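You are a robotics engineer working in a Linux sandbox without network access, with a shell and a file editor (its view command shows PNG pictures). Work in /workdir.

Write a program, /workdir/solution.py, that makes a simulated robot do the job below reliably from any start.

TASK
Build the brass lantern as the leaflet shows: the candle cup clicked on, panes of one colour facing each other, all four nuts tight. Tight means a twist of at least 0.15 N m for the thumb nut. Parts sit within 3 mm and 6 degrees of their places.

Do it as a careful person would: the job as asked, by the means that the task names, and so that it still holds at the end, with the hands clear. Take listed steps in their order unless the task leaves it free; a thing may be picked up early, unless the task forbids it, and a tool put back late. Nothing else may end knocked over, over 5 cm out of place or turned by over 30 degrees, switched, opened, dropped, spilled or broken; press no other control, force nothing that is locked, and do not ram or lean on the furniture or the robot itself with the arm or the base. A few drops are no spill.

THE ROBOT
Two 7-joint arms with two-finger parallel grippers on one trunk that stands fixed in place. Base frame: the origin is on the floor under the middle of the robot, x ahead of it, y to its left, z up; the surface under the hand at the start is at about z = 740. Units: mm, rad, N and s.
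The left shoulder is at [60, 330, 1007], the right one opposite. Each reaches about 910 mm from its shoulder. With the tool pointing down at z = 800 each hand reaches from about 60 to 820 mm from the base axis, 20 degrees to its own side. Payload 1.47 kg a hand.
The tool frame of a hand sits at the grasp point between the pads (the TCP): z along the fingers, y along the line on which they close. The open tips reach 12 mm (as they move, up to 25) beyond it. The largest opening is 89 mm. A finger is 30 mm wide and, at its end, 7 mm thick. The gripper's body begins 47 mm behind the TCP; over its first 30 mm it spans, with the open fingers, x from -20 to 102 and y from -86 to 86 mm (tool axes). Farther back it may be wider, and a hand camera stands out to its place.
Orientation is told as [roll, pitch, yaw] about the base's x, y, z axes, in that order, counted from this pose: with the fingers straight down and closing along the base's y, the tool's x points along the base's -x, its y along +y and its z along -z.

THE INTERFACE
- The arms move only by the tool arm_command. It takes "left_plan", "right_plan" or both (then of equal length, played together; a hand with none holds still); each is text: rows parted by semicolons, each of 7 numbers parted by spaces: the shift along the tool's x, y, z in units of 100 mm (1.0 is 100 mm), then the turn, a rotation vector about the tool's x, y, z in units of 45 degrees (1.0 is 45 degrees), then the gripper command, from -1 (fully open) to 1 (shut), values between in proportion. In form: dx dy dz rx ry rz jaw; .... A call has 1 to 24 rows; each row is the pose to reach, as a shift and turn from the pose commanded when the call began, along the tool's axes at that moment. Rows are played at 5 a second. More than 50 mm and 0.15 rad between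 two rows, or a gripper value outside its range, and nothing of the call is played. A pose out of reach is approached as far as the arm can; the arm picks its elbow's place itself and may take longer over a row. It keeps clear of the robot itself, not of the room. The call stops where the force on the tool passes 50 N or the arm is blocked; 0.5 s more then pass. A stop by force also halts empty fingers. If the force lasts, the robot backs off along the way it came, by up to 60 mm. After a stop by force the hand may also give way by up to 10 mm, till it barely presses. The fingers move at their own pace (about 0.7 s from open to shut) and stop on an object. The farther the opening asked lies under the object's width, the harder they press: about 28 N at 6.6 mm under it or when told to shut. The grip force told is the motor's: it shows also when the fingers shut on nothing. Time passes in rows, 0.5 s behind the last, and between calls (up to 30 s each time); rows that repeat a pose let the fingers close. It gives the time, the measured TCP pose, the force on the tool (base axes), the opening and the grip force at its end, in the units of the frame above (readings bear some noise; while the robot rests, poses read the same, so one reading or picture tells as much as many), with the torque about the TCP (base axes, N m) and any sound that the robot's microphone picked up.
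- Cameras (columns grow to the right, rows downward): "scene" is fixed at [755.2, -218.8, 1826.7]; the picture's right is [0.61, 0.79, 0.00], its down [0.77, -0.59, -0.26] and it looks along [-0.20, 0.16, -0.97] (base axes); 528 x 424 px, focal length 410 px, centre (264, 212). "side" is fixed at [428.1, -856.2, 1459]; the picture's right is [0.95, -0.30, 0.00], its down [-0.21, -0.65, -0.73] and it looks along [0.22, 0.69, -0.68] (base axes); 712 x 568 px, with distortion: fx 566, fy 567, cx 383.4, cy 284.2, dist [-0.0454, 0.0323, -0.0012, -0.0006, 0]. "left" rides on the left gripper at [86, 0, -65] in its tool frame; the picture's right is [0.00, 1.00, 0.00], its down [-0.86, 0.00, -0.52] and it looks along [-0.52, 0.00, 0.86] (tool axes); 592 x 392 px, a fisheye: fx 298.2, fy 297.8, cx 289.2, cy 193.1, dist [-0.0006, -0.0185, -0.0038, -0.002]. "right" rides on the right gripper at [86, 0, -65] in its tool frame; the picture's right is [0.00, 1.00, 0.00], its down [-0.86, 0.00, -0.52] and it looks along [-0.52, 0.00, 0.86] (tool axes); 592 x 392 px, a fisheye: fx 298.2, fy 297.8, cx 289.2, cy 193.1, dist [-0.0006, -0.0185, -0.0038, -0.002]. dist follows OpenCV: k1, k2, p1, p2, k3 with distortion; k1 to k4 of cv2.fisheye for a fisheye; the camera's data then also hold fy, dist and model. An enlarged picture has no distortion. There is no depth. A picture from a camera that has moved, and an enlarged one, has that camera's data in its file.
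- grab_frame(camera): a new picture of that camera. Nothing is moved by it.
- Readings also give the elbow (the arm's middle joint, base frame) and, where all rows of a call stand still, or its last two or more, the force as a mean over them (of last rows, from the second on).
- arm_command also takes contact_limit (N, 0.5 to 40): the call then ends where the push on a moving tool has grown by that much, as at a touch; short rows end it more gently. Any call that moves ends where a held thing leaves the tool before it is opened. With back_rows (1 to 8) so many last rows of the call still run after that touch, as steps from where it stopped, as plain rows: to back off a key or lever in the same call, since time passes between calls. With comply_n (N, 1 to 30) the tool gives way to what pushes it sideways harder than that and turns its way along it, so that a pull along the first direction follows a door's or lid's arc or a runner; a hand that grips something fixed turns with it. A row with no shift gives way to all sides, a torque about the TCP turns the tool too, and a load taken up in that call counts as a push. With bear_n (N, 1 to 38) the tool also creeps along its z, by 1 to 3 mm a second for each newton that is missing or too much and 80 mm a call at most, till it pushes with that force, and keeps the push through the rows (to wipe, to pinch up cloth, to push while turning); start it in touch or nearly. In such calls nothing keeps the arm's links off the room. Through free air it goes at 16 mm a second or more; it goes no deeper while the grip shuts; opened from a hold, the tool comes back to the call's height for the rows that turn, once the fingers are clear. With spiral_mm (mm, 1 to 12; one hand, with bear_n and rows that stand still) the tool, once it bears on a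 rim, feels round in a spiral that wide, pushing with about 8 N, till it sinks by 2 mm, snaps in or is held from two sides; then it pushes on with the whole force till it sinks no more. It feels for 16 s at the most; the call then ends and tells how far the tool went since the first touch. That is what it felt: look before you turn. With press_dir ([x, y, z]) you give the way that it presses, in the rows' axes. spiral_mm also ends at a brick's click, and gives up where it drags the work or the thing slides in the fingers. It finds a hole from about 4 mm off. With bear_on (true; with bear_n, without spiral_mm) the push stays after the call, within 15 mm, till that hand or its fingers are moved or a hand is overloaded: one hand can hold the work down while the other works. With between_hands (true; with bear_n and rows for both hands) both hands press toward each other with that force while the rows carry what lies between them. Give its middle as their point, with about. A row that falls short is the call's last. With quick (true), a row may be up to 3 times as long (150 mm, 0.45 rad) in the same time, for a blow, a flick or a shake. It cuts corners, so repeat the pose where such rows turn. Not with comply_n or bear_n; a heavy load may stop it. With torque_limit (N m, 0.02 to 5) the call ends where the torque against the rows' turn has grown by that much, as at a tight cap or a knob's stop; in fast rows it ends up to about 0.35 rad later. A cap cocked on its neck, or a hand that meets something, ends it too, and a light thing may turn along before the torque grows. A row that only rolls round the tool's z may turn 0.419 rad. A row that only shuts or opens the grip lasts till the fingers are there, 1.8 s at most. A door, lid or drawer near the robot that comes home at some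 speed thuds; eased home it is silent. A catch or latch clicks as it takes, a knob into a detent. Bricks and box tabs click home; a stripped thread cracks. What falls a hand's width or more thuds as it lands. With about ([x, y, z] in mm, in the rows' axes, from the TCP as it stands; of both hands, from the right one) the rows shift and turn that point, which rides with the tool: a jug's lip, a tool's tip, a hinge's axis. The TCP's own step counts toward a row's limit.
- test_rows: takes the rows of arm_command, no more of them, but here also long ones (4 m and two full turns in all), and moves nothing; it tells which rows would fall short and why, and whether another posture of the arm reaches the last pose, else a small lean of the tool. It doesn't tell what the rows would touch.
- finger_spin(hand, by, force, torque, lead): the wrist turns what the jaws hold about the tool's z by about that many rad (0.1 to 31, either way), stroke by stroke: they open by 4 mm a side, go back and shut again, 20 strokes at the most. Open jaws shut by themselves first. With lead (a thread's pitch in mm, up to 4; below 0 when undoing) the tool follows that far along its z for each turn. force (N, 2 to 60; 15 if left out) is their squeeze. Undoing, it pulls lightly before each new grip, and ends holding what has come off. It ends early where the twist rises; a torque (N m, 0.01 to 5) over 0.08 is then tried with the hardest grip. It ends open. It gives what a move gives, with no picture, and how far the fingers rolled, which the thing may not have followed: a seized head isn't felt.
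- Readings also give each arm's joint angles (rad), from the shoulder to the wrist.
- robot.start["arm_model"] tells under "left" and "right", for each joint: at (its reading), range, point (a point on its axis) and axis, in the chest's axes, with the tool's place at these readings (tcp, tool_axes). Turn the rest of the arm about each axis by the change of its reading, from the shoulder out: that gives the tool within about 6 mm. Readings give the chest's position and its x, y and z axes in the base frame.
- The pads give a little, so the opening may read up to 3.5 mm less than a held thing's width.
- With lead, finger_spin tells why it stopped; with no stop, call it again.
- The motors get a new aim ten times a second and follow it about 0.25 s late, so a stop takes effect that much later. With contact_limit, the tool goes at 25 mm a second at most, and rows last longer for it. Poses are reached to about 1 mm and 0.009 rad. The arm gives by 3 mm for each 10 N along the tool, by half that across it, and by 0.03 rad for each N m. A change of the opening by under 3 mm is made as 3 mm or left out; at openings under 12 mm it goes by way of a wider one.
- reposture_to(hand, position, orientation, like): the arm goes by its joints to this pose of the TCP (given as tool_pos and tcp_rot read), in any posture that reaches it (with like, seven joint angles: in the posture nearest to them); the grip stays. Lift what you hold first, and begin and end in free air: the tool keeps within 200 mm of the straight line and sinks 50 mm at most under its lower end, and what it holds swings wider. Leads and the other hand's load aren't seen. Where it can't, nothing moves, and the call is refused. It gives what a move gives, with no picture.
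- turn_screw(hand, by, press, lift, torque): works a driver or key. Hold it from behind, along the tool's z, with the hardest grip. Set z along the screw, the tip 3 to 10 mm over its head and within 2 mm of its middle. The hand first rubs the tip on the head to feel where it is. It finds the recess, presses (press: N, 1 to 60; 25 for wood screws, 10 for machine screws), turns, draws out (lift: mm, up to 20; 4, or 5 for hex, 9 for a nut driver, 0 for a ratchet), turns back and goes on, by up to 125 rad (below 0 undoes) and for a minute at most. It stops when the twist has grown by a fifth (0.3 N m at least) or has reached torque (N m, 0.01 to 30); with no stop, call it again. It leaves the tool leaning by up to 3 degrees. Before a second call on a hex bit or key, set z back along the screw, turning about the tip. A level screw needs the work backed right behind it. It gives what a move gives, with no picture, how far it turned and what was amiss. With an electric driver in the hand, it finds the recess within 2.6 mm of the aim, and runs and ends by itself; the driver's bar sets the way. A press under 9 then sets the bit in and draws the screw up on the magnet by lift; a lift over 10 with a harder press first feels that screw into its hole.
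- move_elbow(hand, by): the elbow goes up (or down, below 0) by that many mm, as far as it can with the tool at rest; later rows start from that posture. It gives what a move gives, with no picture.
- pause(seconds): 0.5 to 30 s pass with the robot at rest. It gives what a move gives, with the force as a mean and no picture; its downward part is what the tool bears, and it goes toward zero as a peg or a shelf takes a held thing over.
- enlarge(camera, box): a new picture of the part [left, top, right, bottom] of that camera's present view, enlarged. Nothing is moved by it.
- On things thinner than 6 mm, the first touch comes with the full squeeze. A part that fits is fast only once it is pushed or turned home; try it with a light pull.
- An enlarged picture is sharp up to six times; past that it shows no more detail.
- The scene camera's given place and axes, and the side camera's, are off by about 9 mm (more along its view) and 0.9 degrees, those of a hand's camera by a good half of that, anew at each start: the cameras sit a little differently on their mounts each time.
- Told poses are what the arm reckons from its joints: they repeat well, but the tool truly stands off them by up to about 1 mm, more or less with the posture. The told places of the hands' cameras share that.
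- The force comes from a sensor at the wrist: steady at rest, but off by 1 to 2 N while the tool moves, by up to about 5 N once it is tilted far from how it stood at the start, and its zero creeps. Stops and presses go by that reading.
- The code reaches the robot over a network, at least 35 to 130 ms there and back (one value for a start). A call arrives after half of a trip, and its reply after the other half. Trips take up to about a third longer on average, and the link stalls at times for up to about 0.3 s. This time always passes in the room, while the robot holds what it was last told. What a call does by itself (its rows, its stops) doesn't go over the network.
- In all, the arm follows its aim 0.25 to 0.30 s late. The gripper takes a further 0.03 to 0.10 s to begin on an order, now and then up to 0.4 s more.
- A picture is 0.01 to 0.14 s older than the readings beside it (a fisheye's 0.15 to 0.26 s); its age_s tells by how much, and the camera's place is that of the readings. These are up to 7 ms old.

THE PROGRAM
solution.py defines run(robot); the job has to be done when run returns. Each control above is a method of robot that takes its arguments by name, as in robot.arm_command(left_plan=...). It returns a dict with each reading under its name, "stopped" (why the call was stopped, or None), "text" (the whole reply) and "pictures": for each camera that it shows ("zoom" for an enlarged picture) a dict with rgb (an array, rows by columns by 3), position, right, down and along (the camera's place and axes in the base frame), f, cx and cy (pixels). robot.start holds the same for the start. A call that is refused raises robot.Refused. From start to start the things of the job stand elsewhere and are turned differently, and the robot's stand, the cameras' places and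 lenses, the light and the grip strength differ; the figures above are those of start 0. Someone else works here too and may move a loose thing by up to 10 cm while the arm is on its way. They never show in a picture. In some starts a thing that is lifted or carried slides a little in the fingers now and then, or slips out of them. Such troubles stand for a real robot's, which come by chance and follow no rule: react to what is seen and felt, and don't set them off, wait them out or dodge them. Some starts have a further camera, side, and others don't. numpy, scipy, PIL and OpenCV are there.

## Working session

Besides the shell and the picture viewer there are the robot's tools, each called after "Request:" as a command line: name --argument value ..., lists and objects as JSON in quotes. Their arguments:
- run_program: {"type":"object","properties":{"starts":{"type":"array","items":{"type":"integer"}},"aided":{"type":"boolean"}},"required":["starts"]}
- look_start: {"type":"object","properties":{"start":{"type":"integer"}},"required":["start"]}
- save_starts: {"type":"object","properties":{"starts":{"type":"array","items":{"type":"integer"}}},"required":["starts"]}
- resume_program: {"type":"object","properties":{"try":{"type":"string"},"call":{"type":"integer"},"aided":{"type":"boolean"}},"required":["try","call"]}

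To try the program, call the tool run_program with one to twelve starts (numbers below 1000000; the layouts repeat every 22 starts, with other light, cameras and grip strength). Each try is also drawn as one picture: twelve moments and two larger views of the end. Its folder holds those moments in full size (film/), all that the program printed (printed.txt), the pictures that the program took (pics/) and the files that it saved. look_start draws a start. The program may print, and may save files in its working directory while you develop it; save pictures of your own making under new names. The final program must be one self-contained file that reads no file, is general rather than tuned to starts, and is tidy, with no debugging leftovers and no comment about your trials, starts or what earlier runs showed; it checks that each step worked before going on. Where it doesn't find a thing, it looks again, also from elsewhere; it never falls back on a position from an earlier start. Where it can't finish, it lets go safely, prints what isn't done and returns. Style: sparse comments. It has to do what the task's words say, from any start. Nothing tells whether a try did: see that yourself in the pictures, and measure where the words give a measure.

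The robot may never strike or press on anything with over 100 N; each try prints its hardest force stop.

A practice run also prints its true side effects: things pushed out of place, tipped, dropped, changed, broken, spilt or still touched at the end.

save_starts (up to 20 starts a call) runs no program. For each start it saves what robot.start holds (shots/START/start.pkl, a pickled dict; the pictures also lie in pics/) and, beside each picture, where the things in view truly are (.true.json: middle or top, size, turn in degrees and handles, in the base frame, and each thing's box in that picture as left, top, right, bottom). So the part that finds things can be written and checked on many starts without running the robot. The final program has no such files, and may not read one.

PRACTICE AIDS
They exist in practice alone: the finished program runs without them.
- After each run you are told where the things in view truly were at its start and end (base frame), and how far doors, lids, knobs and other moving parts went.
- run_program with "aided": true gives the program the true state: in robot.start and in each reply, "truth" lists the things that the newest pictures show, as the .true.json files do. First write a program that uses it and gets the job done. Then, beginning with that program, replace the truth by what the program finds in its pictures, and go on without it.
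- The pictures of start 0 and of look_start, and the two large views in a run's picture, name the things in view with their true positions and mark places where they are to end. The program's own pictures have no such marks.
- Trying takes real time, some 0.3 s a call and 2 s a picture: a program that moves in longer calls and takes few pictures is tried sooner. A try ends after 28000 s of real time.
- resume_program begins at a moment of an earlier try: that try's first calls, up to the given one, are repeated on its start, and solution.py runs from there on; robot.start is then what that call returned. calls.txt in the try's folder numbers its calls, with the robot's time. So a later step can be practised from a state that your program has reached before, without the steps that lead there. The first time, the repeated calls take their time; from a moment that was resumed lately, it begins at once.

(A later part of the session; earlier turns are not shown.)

```bash
cd /workdir; for s in 98 100 101; do echo == $s; grep "MISHAP\|INJ\|STEP\|confirm\|  take\|inspect\|missing" runs/027_start$s/log.txt | tail -n +8 | sed 's/, /,/g' | cut -c1-170 | grep -v "missing \[\]" | head -75; done
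```

```text
== 98
  inspect [898.0,558.0,751.0] [('nut','',0.52,0.21,'t89'),('nut','p',0.4,0.09,'t152')] 
  inspect [883.0,-336.0,770.0] [('nut','p',0.46,-0.09,'t134'),('nut','p',0.46,-0.07,'t134'),('nut','p',0.46,-0.1,'t134'),('nut','p',0.45,-0.08,'t134'),('nut','p',0.45,-0.
  inspect [885.0,-301.0,752.0] [('nut','',0.46,0.04,'t91'),('nut','p',0.27,-0.02,'t142')] 
  inspect [889.0,-342.0,753.0] [('nut','',0.4,-0.08,'t144')] 
    missing [('nut','brass',1)]
  inspect [787.0,-281.0,755.0] [('nut','',0.83,0.21,'t85'),('nut','p',0.7,0.07,'t18'),('cup','',0.44,0.14,'t111')] 
  inspect [559.0,-180.0,767.0] [('nut','',0.81,0.1,'t2'),('cup','',0.78,0.56,'t0'),('cup','p',0.74,0.52,'t0'),('cup','p',0.71,0.41,'t4'),('nut','p',0.63,0.06,'t10'),('cup
  inspect [533.0,-318.0,763.0] [('nut','',0.8,0.58,'t90'),('nut','p',0.71,0.54,'t90')] 
  inspect [658.0,-495.0,755.0] [('nut','',0.8,0.69,'t90')] 
  inspect [564.0,-522.0,755.0] [('nut','',0.76,0.69,'t90')] 
  inspect [884.0,-335.0,771.0] [('nut','p',0.48,-0.11,'t133'),('nut','p',0.47,-0.09,'t135'),('nut','p',0.46,-0.09,'t135'),('nut','p',0.46,-0.1,'t135'),('nut','p',0.46,-0.
    missing [('nut','brass',1)]
STEP 0 secure_nuts ()
STEP 0 fetch_foot ()
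  INJ false alarm stop 213 ['_run_module_as_main','_run_code','<module>','fetch_foot','_c']
MISHAP 213 try 1 the right hand was stopped: it fell short
STEP 0 fit_next ()
  take -> ('right','[0.0,-0.0,39.9] R[173.9,46.6,0.0]') 9.2s
  INJ false alarm lantern 234 ['<genexpr>','put_in','confirm','tied','_l']
  !! confirm the lantern is not where it was
MISHAP 234 try 1 the lantern is not where it was
  INJ false alarm seat 243 ['_run_code','<module>','_quiet','recover','_i']
  INJ unseen cup
  inspect [888.0,-342.0,753.0] [('nut','',0.58,-0.07,'t89'),('cup','',0.44,0.01,'t90')] 
  inspect [566.0,-9.0,777.0] [('cup','p',0.49,0.32,'t0'),('cup','p',0.49,0.32,'t0'),('cup','p',0.49,0.32,'t0'),('cup','p',0.49,0.32,'t0'),('cup','p',0.48,0.32,'t0'),('cup
  inspect [902.0,-283.0,760.0] [('cup','',0.49,0.02,'t90'),('nut','',0.46,0.02,'t91')] truth d[335.4,-274.1,-18.0] yaw -78.0 tilt 0 z[764.0,791.0]
  inspect [627.0,-301.0,761.0] [('nut','',0.4,0.13,'t90'),('nut','p',0.21,0.08,'t140')] 
  inspect [602.0,-311.0,762.0] [('nut','',0.38,0.22,'t90')] 
    missing [('cup','brass',1),('nut','brass',1)]
  inspect [534.0,-315.0,763.0] [('nut','',0.77,0.56,'t90'),('nut','p',0.69,0.52,'t90'),('cup','',0.41,0.23,'t90'),('cup','p',0.3,-0.02,'t8'),('cup','p',0.27,-0.04,'t9'),(
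  inspect [564.0,-523.0,754.0] [('nut','',0.72,0.73,'t90'),('nut','p',0.6,0.69,'t90'),('cup','',0.43,0.17,'t90'),('cup','p',0.3,0.11,'t91')] 
  inspect [658.0,-495.0,755.0] [('nut','',0.69,0.69,'t90'),('nut','p',0.6,0.66,'t90')] 
  inspect [782.0,-280.0,755.0] [('nut','p',0.67,0.63,'t70'),('nut','p',0.67,0.63,'t70'),('nut','',0.66,0.21,'t86'),('nut','p',0.66,0.63,'t70'),('nut','p',0.66,0.63,'t70')
  inspect [566.0,-9.0,778.0] [('cup','p',0.51,0.31,'t0'),('cup','p',0.51,0.31,'t0'),('cup','p',0.51,0.31,'t0'),('cup','p',0.5,0.31,'t0'),('cup','p',0.5,0.42,'t0'),('cup',
  take -> ('right','[0.0,-0.0,39.9] R[178.5,-23.5,0.0]') 9.0s
  confirm cup [0.48] best 0.48 [0.1,-0.0,0.1] R[0.0,0.0,0.0] n [267,258] truth d[-1.4,-0.2,-0.5] yaw -78.0 tilt 0 z[764.0,791.0]
STEP 1 fit_next ()
  take -> ('right','[0.0,-0.0,59.1] R[180.0,0.0,0.0]') 7.8s
  confirm candle [0.81] best 0.81 [0.0,0.1,0.1] R[-0.0,0.1,-0.0] n [118,102] truth d[-1.4,-0.8,0.1] yaw -34.0 tilt 0 z[776.0,836.0]
STEP 2 fit_next ()
  take -> ('right','[-8.4,-0.0,106.7] R[-124.7,124.7,-5.4]') 6.3s
  confirm post [0.71] best 0.71 [-0.0,-0.0,0.0] R[-0.0,0.0,-0.3] n [204,483] truth d[-1.8,-1.0,-0.2] yaw -69.0 tilt 0 z[764.0,874.0]
STEP 3 fit_next ()
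  take -> ('right','[-8.4,-0.0,106.7] R[-124.7,124.7,-5.4]') 6.3s
  INJ false alarm seat 407 ['fit_next','<genexpr>','put_in','confirm','_i']
  INJ unseen post
  !! confirm the post is not in its place
MISHAP 407 try 1 the post is not in its place
  INJ unseen post
  inspect [631.0,-37.0,821.0] [('post','p',0.64,0.5,'t1'),('post','p',0.64,0.5,'t1'),('post','p',0.64,0.5,'t1'),('post','p',0.64,0.5,'t1'),('post','p',0.64,0.5,'t1'),('po
  take -> ('right','[-8.4,-0.0,106.7] R[-124.7,124.7,-5.4]') 9.5s
  confirm post [0.61] best 0.61 [-0.0,0.0,-0.1] R[0.0,0.1,0.1] n [203,486] truth d[-0.8,-0.7,0.2] yaw -69.0 tilt 0 z[764.0,874.0]
STEP 5 fit_next ()
  take -> ('right','[-8.4,-0.0,106.7] R[-124.7,124.7,-5.4]') 7.5s
  confirm post [0.69] best 0.69 [-0.3,-0.1,-0.0] R[0.1,0.1,0.0] n [201,488] truth d[-2.0,-0.1,0.6] yaw -69.0 tilt 0 z[764.0,874.0]
STEP 6 fit_next ()
  take -> ('right','[-2.4,-0.0,48.5] R[179.8,0.0,7.9]') 11.2s
  confirm panel [0.41,0.4,0.4,0.23,0.22,0.22,0.23,0.29] best 0.41 [0.5,-0.1,0.3] R[0.0,0.1,-0.2] n [115,210] truth d[-1.3,-1.1,-0.3] yaw -159.0 tilt 0 z[764.0,800.0]
STEP 7 fit_next ()
  take -> ('left','[-0.0,0.0,48.6] R[0.0,180.0,0.0]') 14.2s
MISHAP 484 try 1 the panel slipped out of the fingers
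  INJ false alarm stop 498 ['inspect','look_round','look_from','travel','_c']
  !! inspect the left hand was stopped: it fell short
    missing [('panel','brass',1)]
MISHAP 498 try 2 the left hand was stopped: it fell short
  take -> ('left','[2.4,0.0,48.5] R[-0.0,-175.0,0.0]') 7.3s
  confirm panel [0.42,0.41,0.46,0.15,0.27,0.16,0.15,0.29] best 0.46 [-0.3,0.7,1.8] R[0.0,0.0,-0.1] n [81,189] truth d[-0.2,-0.3,0.4] yaw -69.0 tilt 0 z[764.0,800.0]
STEP 8 fit_next ()
  take -> ('left','[-2.4,0.0,48.5] R[0.0,175.0,0.0]') 8.2s
  confirm panel [0.44,0.44,0.44,0.23,0.23,0.22,0.21,0.21] best 0.44 [-0.5,0.4,0.7] R[-0.1,0.1,-0.1] n [119,199] truth d[-0.7,-0.6,0.5] yaw 21.0 tilt 0 z[764.0,800.0]
STEP 9 fit_next ()
  inspect [609.0,201.0,767.0] [('panel','',0.61,0.58,'t7'),('panel','p',0.54,0.54,'t7')] truth d[0.0,-0.5,-0.3] yaw -86.0 tilt 7 z[749.0,785.0]
  take -> ('left','[-0.0,0.0,48.6] R[0.0,180.0,0.0]') 10.9s
  INJ false alarm seat 597 ['fit_next','<genexpr>','put_in','confirm','_i']
  INJ unseen panel
== 100
  take -> ('right','[-15.6,0.0,31.0] R[-90.7,90.7,-52.4]') 17.8s
STEP 0 fetch_foot ()
  INJ false alarm stop 88 ['_run_module_as_main','_run_code','<module>','fetch_foot','_c']
MISHAP 88 try 1 the right hand was stopped: it fell short
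MISHAP 90 try 2 the lantern is not where it was
STEP 0 fit_next ()
  take -> ('right','[-1.7,-0.0,39.8] R[107.1,139.6,4.7]') 19.5s
  confirm cup [0.45,0.45] best 0.45 [-0.1,0.1,0.2] R[0.0,0.1,-0.0] n [268,221] truth d[0.3,-0.3,0.2] yaw 134.0 tilt 0 z[764.0,791.0]
STEP 1 fit_next ()
  take -> ('right','[-8.0,-0.0,58.4] R[179.3,0.0,15.7]') 14.6s
  INJ false alarm seat 138 ['fit_next','<genexpr>','put_in','confirm','_i']
  INJ unseen candle
  !! confirm the candle is not in its place
MISHAP 138 try 1 the candle is not in its place
  INJ false alarm seat 147 ['_run_code','<module>','_quiet','recover','_i']
  INJ unseen candle
  inspect [566.0,6.0,814.0] [('candle','p',0.5,0.28,'t26'),('candle','p',0.5,0.26,'t27')] truth d[-3.6,10.9,8.1] yaw -63.0 tilt 0 z[776.0,836.0]
  inspect [883.0,186.0,749.0] [('candle','',0.46,0.27,'t90')] truth d[312.8,191.3,-57.0] yaw -63.0 tilt 0 z[776.0,836.0]
  inspect [890.0,46.0,777.0] [('candle','p',0.44,0.03,'t151'),('candle','p',0.43,-0.02,'t103')] truth d[319.6,50.7,-28.8] yaw -63.0 tilt 0 z[776.0,836.0]
  inspect [471.0,320.0,750.0] [('candle','',0.38,0.16,'t90')] truth d[-99.1,324.6,-55.8] yaw -63.0 tilt 0 z[776.0,836.0]
  inspect [471.0,259.0,749.0] [('candle','',0.37,0.17,'t90')] truth d[-98.7,264.2,-57.1] yaw -63.0 tilt 0 z[776.0,836.0]
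  inspect [472.0,424.0,752.0] [('candle','',0.35,0.22,'t89')] truth d[-98.0,428.8,-53.5] yaw -63.0 tilt 0 z[776.0,836.0]
    missing [('candle','white',1)]
  inspect [882.0,186.0,748.0] [('candle','p',0.48,0.17,'t92'),('candle','',0.45,0.18,'t91')] truth d[312.5,191.0,-58.1] yaw -63.0 tilt 0 z[776.0,836.0]
  inspect [509.0,-694.0,750.0] [('candle','',0.48,0.08,'t90'),('candle','p',0.31,0.01,'t92')] truth d[-61.2,-688.8,-56.1] yaw -63.0 tilt 0 z[776.0,836.0]
  inspect [876.0,-159.0,774.0] [('candle','p',0.46,0.13,'t77'),('candle','p',0.44,0.1,'t64'),('candle','p',0.44,0.14,'t114'),('candle','p',0.43,0.16,'t102'),('candle','p'
  inspect [664.0,-692.0,752.0] [('candle','',0.42,0.18,'t91'),('candle','p',0.35,0.1,'t92')] truth d[94.2,-686.7,-54.0] yaw -63.0 tilt 0 z[776.0,836.0]
  inspect [472.0,447.0,750.0] [('candle','',0.41,0.19,'t90')] truth d[-98.4,452.0,-55.7] yaw -63.0 tilt 0 z[776.0,836.0]
  inspect [471.0,566.0,750.0] [('candle','',0.4,0.1,'t90')] truth d[-98.9,570.6,-56.3] yaw -63.0 tilt 0 z[776.0,836.0]
  inspect [883.0,129.0,748.0] [('candle','',0.4,0.15,'t89')] truth d[313.0,134.2,-57.6] yaw -63.0 tilt 0 z[776.0,836.0]
  inspect [473.0,120.0,750.0] [('candle','',0.37,0.13,'t89')] truth d[-97.4,125.1,-56.1] yaw -63.0 tilt 0 z[776.0,836.0]
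  inspect [471.0,388.0,750.0] [('candle','',0.37,0.15,'t90')] truth d[-98.7,392.9,-55.9] yaw -63.0 tilt 0 z[776.0,836.0]
  !! inspect the left hand was stopped: it fell short
    missing [('candle','white',1)]
MISHAP 292 try 2 the left hand was stopped: it fell short
  inspect [883.0,186.0,749.0] [('candle','',0.51,0.21,'t89'),('candle','p',0.43,0.15,'t87')] truth d[312.7,191.0,-57.3] yaw -63.0 tilt 0 z[776.0,836.0]
  inspect [880.0,-178.0,767.0] [('candle','p',0.49,0.12,'t59'),('candle','p',0.48,0.16,'t120'),('candle','p',0.48,0.14,'t123'),('candle','p',0.47,0.16,'t122'),('candle','
  inspect [472.0,-135.0,750.0] [('candle','',0.45,0.06,'t90'),('candle','p',0.4,0.01,'t85')] truth d[-97.7,-130.4,-56.3] yaw -63.0 tilt 0 z[776.0,836.0]
  inspect [876.0,-145.0,775.0] [('candle','p',0.42,0.04,'t54'),('candle','p',0.41,0.21,'t100'),('candle','p',0.41,0.21,'t90'),('candle','p',0.4,0.15,'t114'),('candle','p'
  inspect [883.0,130.0,749.0] [('candle','',0.39,0.19,'t90')] truth d[313.2,134.8,-57.1] yaw -63.0 tilt 0 z[776.0,836.0]
    missing [('candle','white',1)]
  INJ false alarm lantern 390 ['search','register','find_lantern','sight_lantern','_l']
  inspect [883.0,186.0,749.0] [('candle','',0.51,0.2,'t91'),('candle','p',0.49,0.12,'t96')] truth d[312.6,190.6,-56.8] yaw -63.0 tilt 0 z[776.0,836.0]
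  inspect [883.0,-148.0,763.0] [('candle','p',0.46,0.21,'t73'),('candle','p',0.43,0.08,'t117'),('candle','p',0.42,0.1,'t82'),('candle','p',0.41,0.16,'t106')] truth d[312.
  inspect [881.0,-181.0,764.0] [('candle','p',0.46,0.14,'t52'),('candle','p',0.46,0.15,'t127'),('candle','p',0.45,0.16,'t126'),('candle','p',0.43,0.14,'t122'),('candle','
  inspect [866.0,-72.0,784.0] [('candle','p',0.43,-0.02,'t144')] truth d[295.6,-67.4,-21.8] yaw -63.0 tilt 0 z[776.0,836.0]
  inspect [471.0,429.0,750.0] [('candle','',0.41,0.19,'t90')] truth d[-98.7,433.9,-55.5] yaw -63.0 tilt 0 z[776.0,836.0]
  inspect [471.0,7.0,750.0] [('candle','',0.37,0.13,'t90'),('candle','p',0.34,0.03,'t86')] truth d[-98.7,11.7,-55.9] yaw -63.0 tilt 0 z[776.0,836.0]
  inspect [471.0,368.0,750.0] [('candle','',0.37,0.16,'t90')] truth d[-98.8,373.0,-55.6] yaw -63.0 tilt 0 z[776.0,836.0]
  inspect [673.0,-691.0,751.0] [('candle','',0.36,0.13,'t91')] truth d[102.5,-686.2,-55.2] yaw -63.0 tilt 0 z[776.0,836.0]
  inspect [884.0,42.0,752.0] [('candle','',0.36,0.15,'t90')] truth d[313.5,46.8,-53.6] yaw -63.0 tilt 0 z[776.0,836.0]
  inspect [904.0,-201.0,759.0] [('candle','p',0.25,-0.01,'t127')] truth d[333.8,-196.4,-47.2] yaw -63.0 tilt 0 z[776.0,836.0]
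    missing [('candle','white',1)]
MISHAP 467 try 3 no candle is to be found
  inspect [532.0,-693.0,752.0] [('candle','',0.47,0.1,'t90')] truth d[-38.2,-687.8,-54.2] yaw -63.0 tilt 0 z[776.0,836.0]
  inspect [878.0,-148.0,774.0] [('candle','p',0.46,0.09,'t67'),('candle','p',0.45,0.09,'t134'),('candle','p',0.44,0.14,'t63'),('candle','p',0.43,0.09,'t66'),('candle','p'
  inspect [673.0,-690.0,751.0] [('candle','',0.42,0.11,'t90'),('candle','p',0.32,0.06,'t90')] truth d[103.3,-685.3,-54.6] yaw -63.0 tilt 0 z[776.0,836.0]
  inspect [883.0,-176.0,758.0] [('candle','p',0.42,0.19,'t106')] truth d[313.1,-171.0,-47.5] yaw -63.0 tilt 0 z[776.0,836.0]
  inspect [472.0,408.0,751.0] [('candle','',0.38,0.22,'t90'),('candle','p',0.21,0.0,'t81')] truth d[-98.3,413.1,-54.6] yaw -63.0 tilt 0 z[776.0,836.0]
  inspect [472.0,452.0,752.0] [('candle','',0.38,0.2,'t89')] truth d[-98.1,457.0,-54.5] yaw -63.0 tilt 0 z[776.0,836.0]
  inspect [472.0,-394.0,751.0] [('candle','',0.36,0.21,'t90')] truth d[-97.5,-389.0,-55.0] yaw -63.0 tilt 0 z[776.0,836.0]
    missing [('candle','white',1)]
  inspect [883.0,185.0,750.0] [('candle','',0.52,0.18,'t91'),('candle','p',0.47,0.11,'t96')] truth d[312.5,190.0,-55.8] yaw -63.0 tilt 0 z[776.0,836.0]
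  inspect [471.0,500.0,749.0] [('candle','',0.46,0.16,'t90')] truth d[-98.9,505.5,-56.8] yaw -63.0 tilt 0 z[776.0,836.0]
  inspect [877.0,-143.0,773.0] [('candle','p',0.45,0.14,'t52'),('candle','p',0.45,0.15,'t62'),('candle','p',0.44,0.11,'t125'),('candle','p',0.44,0.12,'t65')] truth d[306.
  inspect [882.0,-177.0,763.0] [('candle','p',0.45,0.12,'t65'),('candle','p',0.43,0.19,'t62')] truth d[311.6,-171.5,-42.9] yaw -63.0 tilt 0 z[776.0,836.0]
  inspect [702.0,-688.0,750.0] [('candle','',0.41,0.05,'t90'),('candle','p',0.33,0.01,'t90')] truth d[132.0,-683.1,-56.4] yaw -63.0 tilt 0 z[776.0,836.0]
  INJ false alarm stop 615 ['inspect','look_round','look_from','travel','_c']
  !! inspect the left hand was stopped: it fell short
    missing [('candle','white',1)]
MISHAP 615 try 4 the left hand was stopped: it fell short
  inspect [472.0,441.0,752.0] [('candle','',0.5,0.16,'t90')] truth d[-97.9,446.5,-54.4] yaw -63.0 tilt 0 z[776.0,836.0]
  inspect [883.0,186.0,748.0] [('candle','',0.5,0.23,'t89'),('candle','p',0.42,0.23,'t88')] truth d[312.6,191.2,-57.9] yaw -63.0 tilt 0 z[776.0,836.0]
  inspect [880.0,-177.0,765.0] [('candle','p',0.49,0.16,'t119'),('candle','p',0.49,0.18,'t120'),('candle','p',0.47,0.22,'t78'),('candle','p',0.47,0.18,'t119'),('candle','
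  inspect [471.0,559.0,749.0] [('candle','',0.44,0.11,'t90')] truth d[-99.3,564.5,-57.2] yaw -63.0 tilt 0 z[776.0,836.0]
== 101
STEP 0 fetch_foot ()
  INJ false alarm stop 70 ['_run_module_as_main','_run_code','<module>','fetch_foot','_c']
MISHAP 70 try 1 the left hand was stopped: it fell short
  INJ false alarm lantern 89 ['_run_code','<module>','fetch_foot','sight_lantern','_l']
MISHAP 89 try 2 the lantern is not where it was
STEP 0 fit_next ()
  take -> ('left','[-1.7,0.0,39.8] R[-164.4,68.1,-7.2]') 22.2s
  confirm cup [0.46] best 0.46 [0.0,0.0,0.1] R[0.0,0.0,-0.0] n [267,193] truth d[-0.0,-0.1,1.1] yaw 150.0 tilt 0 z[764.0,791.0]
STEP 1 fit_next ()
  take -> ('right','[0.0,-0.0,59.1] R[178.5,23.5,0.0]') 21.5s
  confirm candle [0.84] best 0.84 [-0.2,-0.3,0.1] R[0.1,0.0,-0.0] n [118,126] truth d[-1.0,0.2,0.1] yaw -68.0 tilt 0 z[776.0,836.0]
STEP 2 fit_next ()
  take -> ('right','[0.0,-0.0,107.1] R[180.0,0.0,0.0]') 11.3s
  confirm post [0.65] best 0.65 [0.1,-0.1,-0.1] R[0.0,-0.0,-0.1] n [219,484] truth d[-0.8,0.5,0.4] yaw -52.0 tilt 0 z[764.0,874.0]
STEP 3 fit_next ()
  take -> ('right','[-8.4,-0.0,106.7] R[-124.7,124.7,-5.4]') 10.9s
  confirm post [0.68] best 0.68 [0.2,-0.1,-0.2] R[-0.1,-0.1,0.1] n [192,463] truth d[-1.1,0.2,0.3] yaw -52.0 tilt 0 z[764.0,874.0]
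STEP 4 fit_next ()
  take -> ('right','[-8.4,-0.0,106.7] R[-124.7,124.7,-5.4]') 12.0s
  confirm post [0.62] best 0.62 [-0.1,0.0,-0.0] R[-0.0,0.0,0.0] n [195,469] truth d[-0.9,0.9,0.4] yaw -52.0 tilt 0 z[764.0,874.0]
STEP 5 fit_next ()
  take -> ('right','[-8.4,-0.0,106.7] R[-124.7,124.7,-5.4]') 10.9s
  confirm post [0.66] best 0.66 [0.1,-0.1,0.0] R[-0.1,-0.0,0.0] n [195,489] truth d[-0.0,0.3,0.1] yaw -52.0 tilt 0 z[764.0,874.0]
STEP 6 fit_next ()
  take -> ('left','[-0.0,0.0,48.6] R[0.0,180.0,0.0]') 20.3s
  INJ false alarm load 220 ['<genexpr>','put_in','thread','measure','_s']
MISHAP 220 try 1 not seen in the fingers
  take -> ('left','[0.3,-0.0,47.3] R[0.4,179.8,-0.1]') 0.0s
  INJ false alarm seat 234 ['fit_next','<genexpr>','put_in','confirm','_i']
  INJ unseen panel
  !! confirm the panel is not in its place
MISHAP 234 try 2 the panel is not in its place
  INJ unseen panel
  inspect [688.0,228.0,767.0] [('panel','p',0.49,0.01,'t17'),('panel','',0.38,0.0,'t3')] truth d[5.5,30.1,-0.5] yaw -92.0 tilt 0 z[749.0,785.0]
  inspect [528.0,-29.0,784.0] [('panel','p',0.4,0.26,'t2'),('panel','p',0.36,0.26,'t23')] truth d[1.0,-0.1,2.3] yaw -52.0 tilt 0 z[764.0,800.0]
  inspect [676.0,-323.0,768.0] [('panel','',0.37,0.11,'t4')] truth d[149.4,-293.6,-14.1] yaw -52.0 tilt 0 z[764.0,800.0]
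    missing [('panel','brass',1)]
  inspect [555.0,-289.0,762.0] [('nut','',0.61,0.56,'t90'),('nut','p',0.53,0.52,'t89')] 
  inspect [523.0,-31.0,786.0] [('panel','p',0.45,0.27,'t1'),('panel','p',0.44,0.24,'t2'),('panel','p',0.44,0.26,'t2'),('panel','p',0.44,0.26,'t1'),('panel','p',0.43,0.2,'
  inspect [680.0,-323.0,769.0] [('panel','',0.35,0.08,'t2')] truth d[153.2,-294.3,-12.7] yaw -52.0 tilt 0 z[764.0,800.0]
  inspect [882.0,-358.0,756.0] [('panel','p',0.07,-0.06,'t21')] truth d[355.4,-328.7,-26.2] yaw -52.0 tilt 0 z[764.0,800.0]
    missing [('panel','brass',1)]
  inspect [523.0,-31.0,785.0] [('panel','p',0.64,0.34,'t2'),('panel','p',0.57,0.29,'t4'),('panel','p',0.57,0.22,'t8'),('panel','p',0.57,0.24,'t8'),('panel','p',0.57,-0.01
  inspect [860.0,-345.0,785.0] [('panel','p',0.41,-0.04,'t64')] truth d[332.6,-316.0,3.0] yaw -52.0 tilt 0 z[764.0,800.0]
  inspect [883.0,-138.0,790.0] [('panel','p',0.34,0.18,'t97')] truth d[135.5,-334.3,23.4] yaw -92.0 tilt 0 z[749.0,785.0]
    missing [('panel','brass',1)]
  take -> ('left','[0.0,-0.0,48.6] R[180.0,0.0,0.0]') 13.7s
  confirm panel [0.42,0.42,0.42,0.3,0.29,0.31,0.3,0.47] best 0.51 [0.4,-0.4,37.4] R[-0.2,-0.1,-0.5] n [135,200] truth d[-0.2,0.2,2.6] yaw 128.0 tilt 0 z[800.0,836.0]
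  take -> ('left','[0.0,-0.0,48.6] R[180.0,0.0,0.0]') 8.4s
  confirm panel [0.35,0.4,0.39,0.29,0.3,0.3,0.31,0.45] best 0.49 [0.4,-1.6,37.3] R[-0.5,0.0,0.2] n [136,203] truth d[0.6,1.0,3.0] yaw 128.0 tilt 0 z[800.0,836.0]
MISHAP 419 try 3 the panel is not home
  take -> ('left','[-2.4,-0.0,48.5] R[179.8,0.0,7.9]') 6.4s
  confirm panel [0.43,0.42,0.42,0.31,0.31,0.31,0.3,0.46] best 0.52 [0.1,-0.8,37.3] R[-0.3,-0.2,-0.2] n [144,197] truth d[-0.0,0.2,2.8] yaw 129.0 tilt 0 z[800.0,836.0]
  take -> ('left','[-2.4,-0.0,48.5] R[179.8,0.0,7.9]') 9.7s
  confirm panel [0.35,0.3,0.37,0.24,0.26,0.26,0.27,0.43] best 0.46 [0.3,-1.6,37.8] R[-0.5,0.1,0.3] n [141,199] truth d[1.0,0.0,3.1] yaw 128.0 tilt 0 z[800.0,836.0]
MISHAP 455 try 4 the panel is not home
  take -> ('right','[-2.4,0.0,48.5] R[0.0,175.0,0.0]') 17.4s
  confirm panel [0.45] best 0.45 [-0.7,0.6,1.3] R[0.0,-0.0,0.1] n [122,193] truth d[-0.6,0.2,0.2] yaw -52.0 tilt 0 z[764.0,800.0]
STEP 7 fit_next ()
  take -> ('left','[-0.0,0.0,48.6] R[0.0,180.0,0.0]') 15.7s
  confirm panel [0.55] best 0.55 [-0.0,0.5,2.0] R[0.2,0.1,0.1] n [107,193] truth d[-0.4,-1.5,1.9] yaw 38.0 tilt 0 z[764.0,800.0]
STEP 8 fit_next ()
  take -> ('left','[2.4,-0.0,42.5] R[179.8,0.0,-7.9]') 7.4s
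  confirm panel [0.56] best 0.56 [0.9,-0.3,0.4] R[-0.1,-0.0,0.2] n [93,187] truth d[-0.8,0.8,2.1] yaw 128.0 tilt 0 z[764.0,800.0]
STEP 9 fit_next ()
  inspect [555.0,-289.0,762.0] [('nut','',0.6,0.58,'t90'),('nut','p',0.56,0.54,'t90'),('panel','p',-0.04,-0.21,'t91'),('panel','p',-0.04,-0.2,'t90')] 
  inspect [685.0,198.0,753.0] [('panel','p',0.4,0.04,'t5')] truth d[77.9,164.7,-28.8] yaw 128.0 tilt 0 z[764.0,800.0]
    missing [('panel','brass',1)]
  inspect [684.0,199.0,767.0] [('panel','p',0.57,0.33,'t4')] truth d[77.0,165.8,-14.9] yaw 128.0 tilt 0 z[764.0,800.0]
  inspect [875.0,-174.0,795.0] [('panel','p',0.36,0.18,'t90')] truth d[275.7,-137.7,12.7] yaw 38.0 tilt 0 z[764.0,800.0]
    missing [('panel','brass',1)]
MISHAP 605 try 1 no panel is to be found
  inspect [555.0,-289.0,763.0] [('nut','',0.6,0.56,'t89'),('nut','p',0.52,0.52,'t89')] 
  inspect [685.0,199.0,757.0] [('panel','p',0.29,0.01,'t8')] truth d[77.9,166.1,-24.7] yaw 128.0 tilt 0 z[764.0,800.0]
    missing [('panel','brass',1)]
```

```bash
cd /workdir; wc -l src/*.py; cat src/a_base.py src/b_shape.py src/c_parts.py
```

```text
    83 src/a_base.py
    82 src/b_shape.py
   140 src/c_parts.py
   216 src/d_fit.py
   242 src/e_hand.py
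   333 src/f_find.py
   227 src/g_plan.py
   960 src/h_job.py
  2283 total
"""Builds the brass lantern: cup, candle, posts, pierced panels, panes, roof, thumb nuts."""
from collections import namedtuple
from contextlib import suppress
from copy import copy
from functools import lru_cache
from itertools import islice, product, takewhile

import cv2
import numpy as np
from numpy.linalg import inv, norm
from scipy.ndimage import gaussian_filter, map_coordinates, maximum_filter1d
from scipy.optimize import least_squares
from scipy.spatial import ConvexHull, cKDTree
from scipy.spatial.distance import cdist
from scipy.spatial.transform import Rotation

TABLE = 740.0
BOARD = 749.0
X, Y, Z = np.eye(3)
DEG = np.pi / 180
RANDOM = np.random.default_rng(0)


# ---------------------------------------------------------------- geometry

def rot(vector):
    return Rotation.from_rotvec(vector).as_matrix()


def rotvec(R):
    return Rotation.from_matrix(R[:3, :3]).as_rotvec()


def frame(p=(0, 0, 0), R=np.eye(3)):
    T = np.eye(4)
    T[:3, :3], T[:3, 3] = R, p
    return T


def rigid(T):
    u, _, vt = np.linalg.svd(T[:3, :3])
    return frame(T[:3, 3], u @ vt)


def shift(x=0.0, y=0.0, z=0.0):
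    return frame((x, y, z))


def turn(axis, angle):
    return frame(R=rot(axis * angle))


def apply(T, points):
    return np.asarray(points, float) @ T[:3, :3].T + T[:3, 3]


def unit(v):
    return v / (norm(v, axis=-1, keepdims=True) + 1e-12)


def dot(a, b):
    return (a * b).sum(-1)


def wrap(angle, period=2 * np.pi):
    return (angle + period / 2) % period - period / 2


def heading(v):
    return np.arctan2(v[1], v[0])


def upright(T, height=0.0):
    """The pose without its tilt, taken out about the point at that height."""
    return frame(apply(T, height * Z) - height * Z) @ turn(Z, heading(T[:3, 0]))


def between(a, b):
    """The shortest rotation vector that takes direction a to direction b."""
    axis = np.cross(a, b)
    return unit(axis) * np.arctan2(norm(axis), a @ b)


# ---------------------------------------------------------------- shapes

class Shape:
    """Convex solids for hiding and clearance, and points on edges for fitting to pictures."""

    def __init__(self, spacing=1.5):
        self.spacing = spacing
        self.solids, self.rows = [], []

    def line(self, a, b, left, right=None, smooth=False):
        a, b = np.asarray(a, float), np.asarray(b, float)
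        count = int(norm(b - a) / self.spacing + 0.8)
        for t in (np.arange(count) + 0.5) / count:
            self.rows.append([*(a + (b - a) * t), *unit(b - a), *left, *(left if right is None else right), smooth])

    def loop(self, points, normal):
        for a, b in zip(points, np.roll(points, -1, 0)):
            self.line(a, b, normal)

    def stack(self, levels, edges=True):
        """A solid through a pile of polygons, each counter-clockwise seen from the next."""
        levels = np.asarray(levels, float)
        axis = unit(np.cross(levels[0, 1] - levels[0, 0], levels[0, 2] - levels[0, 1]))
        along = np.roll(levels, -1, 1) - levels
        faces = unit(np.cross(along[:-1], levels[1:] - levels[:-1]))
        count = levels.shape[1]
        for low, high, sides in zip(levels, levels[1:], faces):
            if (high[0] - low[0]) @ axis > 0.01:
                step = max(1, count // 16)
                normals = np.vstack([sides[::step], -axis, axis])
                corners = np.vstack([low[::step], high[::step]])
                self.solids.append((normals, (np.vstack([low, high]) @ normals.T).max(0), corners))
        if edges:
            caps = np.concatenate([np.tile(-axis, (1, count, 1)), faces, np.tile(axis, (1, count, 1))])
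            for i, level in enumerate(levels):
                for j in range(count):
                    under, over = caps[i, j], caps[i + 1, j]
                    self.line(level[j], level[j] + along[i, j], under, over, under @ over > 0.9)
                    if i < len(faces):
                        beside = faces[i, j - 1]
                        self.line(level[j], levels[i + 1, j], beside, over, beside @ over > 0.8)
        return self

    def lathe(self, profile, sides=32, at=(0, 0), edges=True):
        return self.stack([polygon(r, z, sides, at) for r, z in profile], edges)

    def box(self, low, high, edges=False):
        (a, b, c), (d, e, f) = np.minimum(low, high), np.maximum(low, high)
        return self.stack([[(a, b, z), (d, b, z), (d, e, z), (a, e, z)] for z in (c, f)], edges)

    def done(self):
        rows = np.array(self.rows, float).reshape(-1, 13)
        self.points, self.tangents, self.left, self.right = (rows[:, i:i + 3] for i in (0, 3, 6, 9))
        self.smooth = rows[:, 12] > 0
        self.feet = self.corners = np.vstack([solid[2] for solid in self.solids])
        halves = np.vstack([(c + np.roll(c, k, 0)) / 2 for _, _, c in self.solids for k in (1, len(c) // 2)])
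        self.hull = np.vstack([self.corners, halves, self.points[::4]])
        self.middle = (self.corners.min(0) + self.corners.max(0)) / 2
        self.radius = norm(self.corners - self.middle, axis=1).max()
        return self

    def hides(self, eye, points):
        hidden = np.zeros(len(points), bool)
        for normals, offsets, _ in self.solids:
            gap = offsets - 0.15 - normals @ eye
            rate = (points - eye) @ normals.T
            with np.errstate(divide="ignore", invalid="ignore"):
                t = gap / rate
            enter = np.where(rate < 0, t, 0).max(1)
            hidden |= np.maximum(enter, 0) < np.minimum(np.where(rate > 0, t, 1).min(1), 1)
        return hidden

    def distance(self, points):
        return np.min([(points @ normals.T - offsets).max(1) for normals, offsets, _ in self.solids], 0)


def polygon(r, z, sides=32, at=(0, 0)):
    angles = (np.arange(sides) + 0.5) * 2 * np.pi / sides
    r = r / np.cos(np.pi / sides) if sides == 4 else r
    return np.c_[at[0] + r * np.cos(angles), at[1] + r * np.sin(angles), np.full(sides, z)]


RODS = np.array([(50, 50), (50, -50), (-50, 50), (-50, -50)], float)
RING, PEGS = (-85, 72), list(product((5, 75), (67, 133)))
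HOLDERS = [(x, y) for x in (-99, -33, 33, 99) for y in (-60, 60)]
FLOOR_Z, POST_TOP_Z, ROOF_TOP_Z, ROD_TOP_Z = 24.0, 134.0, 137.0, 152.0


def foot_shape():
    shape = Shape(2).lathe([(69.9, 3.2), (69.9, 9.2)], 4).lathe([(68.1, 12.1), (63, FLOOR_Z)], 4)
    shape.box((-60, -60, 0), (60, 60, 12))
    for at in RODS:
        shape.lathe([(3, FLOOR_Z), (3, 131.8)], 4, at).lathe([(3, 131.8), (3, 150.4), (2, ROD_TOP_Z)], 16, at)
    return shape.lathe([(4, FLOOR_Z), (4, 31.8), (2.8, 33)], 16).done()


def cup_shape():
    shape = Shape().lathe([(19, 0), (19, 10)]).lathe([(13.5, 10), (13.5, 27)])
    shape.loop(polygon(11.9, 27), Z)
    return shape.done()


def post_shape():
    shape = Shape().lathe([(9, 0), (9, 110)], 4, edges=False)
    for quarter in range(4):
        R = rot(Z * quarter * np.pi / 2)
        shape.line(R @ [9, 9, 0], R @ [9, 9, 110], R @ X, R @ Y)
        for side in (1, -1):
            shape.line(R @ [9, 2 * side, 5], R @ [9, 2 * side, 105], R @ X)
        for z, out in ((0, -Z), (110, Z)):
            shape.line(R @ [5.5, -3.75, z], R @ [5.5, 3.75, z], out)
            shape.line(R @ [4.45, -4.45, z], R @ [4.45, 4.45, z], out)
            for side in (1, -1):
                mouth = R @ [9, 3.75 * side, z]
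                shape.line(mouth, R @ [9, 9 * side, z], R @ X, out)
                shape.line(mouth, R @ [9, 2 * side, z] - 5 * out, R @ X)
                shape.line(mouth, R @ [5.5, 3.75 * side, z], out)
    return shape.done()


def sheet_shape(height, pierced):
    outline = [(-42.5, 0), (42.5, 0), (44, 5), (44, height - 5),
               (42.5, height), (-42.5, height), (-44, height - 5), (-44, 5)]
    shape = Shape(2).stack([[(x, y, z) for x, z in outline] for y in (1.5, -1.5)])
    for x in np.arange(-28, 29, 14) if pierced else ():
        for y in (1.5, -1.5):
            shape.loop(np.array([(x - 4.5, y, 18), (x, y, 8), (x + 4.5, y, 18), (x, y, 28)]), unit(y * Y))
    return shape.done()


def roof_shape():
    shape = Shape(2).lathe([(64, 0), (64, 3)], 4)
    for at in RODS:
        shape.loop(polygon(4, 3, 16, at), Z)
    shape.lathe([(34, 3), (33.5, 20), (30, 30), (23, 38), (11, 45)], 16, edges=False)
    return shape.lathe([(12, 45), (12, 67.3), (6, 72), (0.5, 74)]).done()


def nut_shape():
    shape = Shape().lathe([(7.4, 0), (7.4, 12)]).lathe([(12.4, 12), (12.4, 24)]).lathe([(11, 24), (1, 33)])
    shape.loop(polygon(3.8, 0, 16), -Z)
    shape.done()
    shape.feet = shape.corners[shape.corners[:, 2] < 25]
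    return shape


def board_shape():
    shape = Shape(3).box((-125, -160, 0), (125, 160, 9), edges=True).lathe([(14.5, 9), (14.5, 22)], 16, RING)
    shape.loop(polygon(11, 22, 16, RING), Z)
    for at in PEGS:
        shape.lathe([(3, 9), (3, 45)], 4, at, edges=False)
    return shape.done()


def rack_shape():
    shape = Shape(4).box((-125, -125, 0), (125, 125, 9), edges=True)
    for x, y in HOLDERS:
        shape.box((x - 6, y - 49, 9), (x + 6, y + 49, 23), edges=True)
    return shape.done()


SHAPES = {
    "foot": foot_shape(), "cup": cup_shape(), "post": post_shape(), "roof": roof_shape(),
    "candle": Shape().lathe([(8.5, 0), (10.5, 2), (10.5, 58), (8.5, 60)]).done(),
    "panel": sheet_shape(36, True), "pane": sheet_shape(72, False),
    "nut": nut_shape(), "board": board_shape(), "rack": rack_shape(),
    "wick": Shape(0.3).lathe([(0.8, 60.5), (0.8, 66)], 8).done(),
    "thread": Shape(0.5).lathe([(3, ROOF_TOP_Z), (3, 150.4), (2, ROD_TOP_Z)], 16).done(),
}


def merged(items):
    """One shape out of several (shape, pose) pairs."""
    whole = Shape()
    whole.rows = np.vstack([np.c_[apply(T, s.points), np.hstack([v @ T[:3, :3].T for v in (s.tangents, s.left, s.right)]),
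                                  s.smooth] for s, T in items])
    for shape, T in items:
        for normals, offsets, corners in shape.solids:
            turned = normals @ T[:3, :3].T
            whole.solids.append((turned, offsets + turned @ T[:3, 3], apply(T, corners)))
    return whole.done()


def tip_depth(opening):
    """How far the fingertips reach beyond the TCP."""
    return np.sqrt(55 ** 2 - (opening / 2 - 9) ** 2) - 29.9


@lru_cache(maxsize=None)
def gripper_shape(opening):
    shape, tip, y = Shape(), tip_depth(opening), opening / 2
    for side in (1, -1):
        shape.box((-15, side * y, tip - 38), (15, side * (y + 7), tip))
        shape.box((-9, side * y, tip - 38), (9, side * (y + 13), tip - 9))
        link = [(y + 1, tip - 37), (y + 16, tip - 38), (51 + 0.8 * y, tip - 60 - 0.4 * y),
                (51 + 0.8 * y, tip - 74 - 0.3 * y), (45, -92), (min(y + 1, 22), -47)]
        shape.stack([[(x, side * v, z) for v, z in link[::-side]] for x in (-16, 16)], edges=False)
    shape.stack([[(-x, -51, z), (x, -51, z), (x, 51, z), (-x, 51, z)] for x, z in ((38, -155), (24, -47))], edges=False)
    shape.lathe([(95, -300), (95, -215), (48, -190), (48, -155)], 8, edges=False)
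    for half, outline in ((15, [(72, -78), (97, -64), (108, -88), (88, -102)]),
                          (6, [(32, -114), (78, -86), (84, -96), (32, -128)])):
        shape.stack([[(x, v, z) for x, z in outline] for v in (-half, half)], edges=False)
    return shape.box((-56, -16, -160), (-25, 16, -82)).done()


@lru_cache(maxsize=None)
def finger_shape(opening):
    """What of the gripper can hide things from its own camera."""
    shape = Shape()
    shape.solids = gripper_shape(opening).solids[:7]
    return shape.done()


def finger_outline():
    """The edges of the wide open fingers that their camera sees against the room."""
    shape, y = Shape(0.7).box((-1, -1, -1), (1, 1, 1)), 44.42
    for side in (1, -1):
        for line in (((15, y + 6.9, 2), (15, y + 6.9, 8)), ((15, y + 2, 9.7), (15, y + 5.5, 9.7)),
                     ((-10, y, 10.5), (10, y, 10.5)), ((-15.1, y, -20), (-15.1, y, 7))):
            shape.line(*np.array(line) * [1, side, 1], X)
    shape.done().radius = 50
    return shape
```

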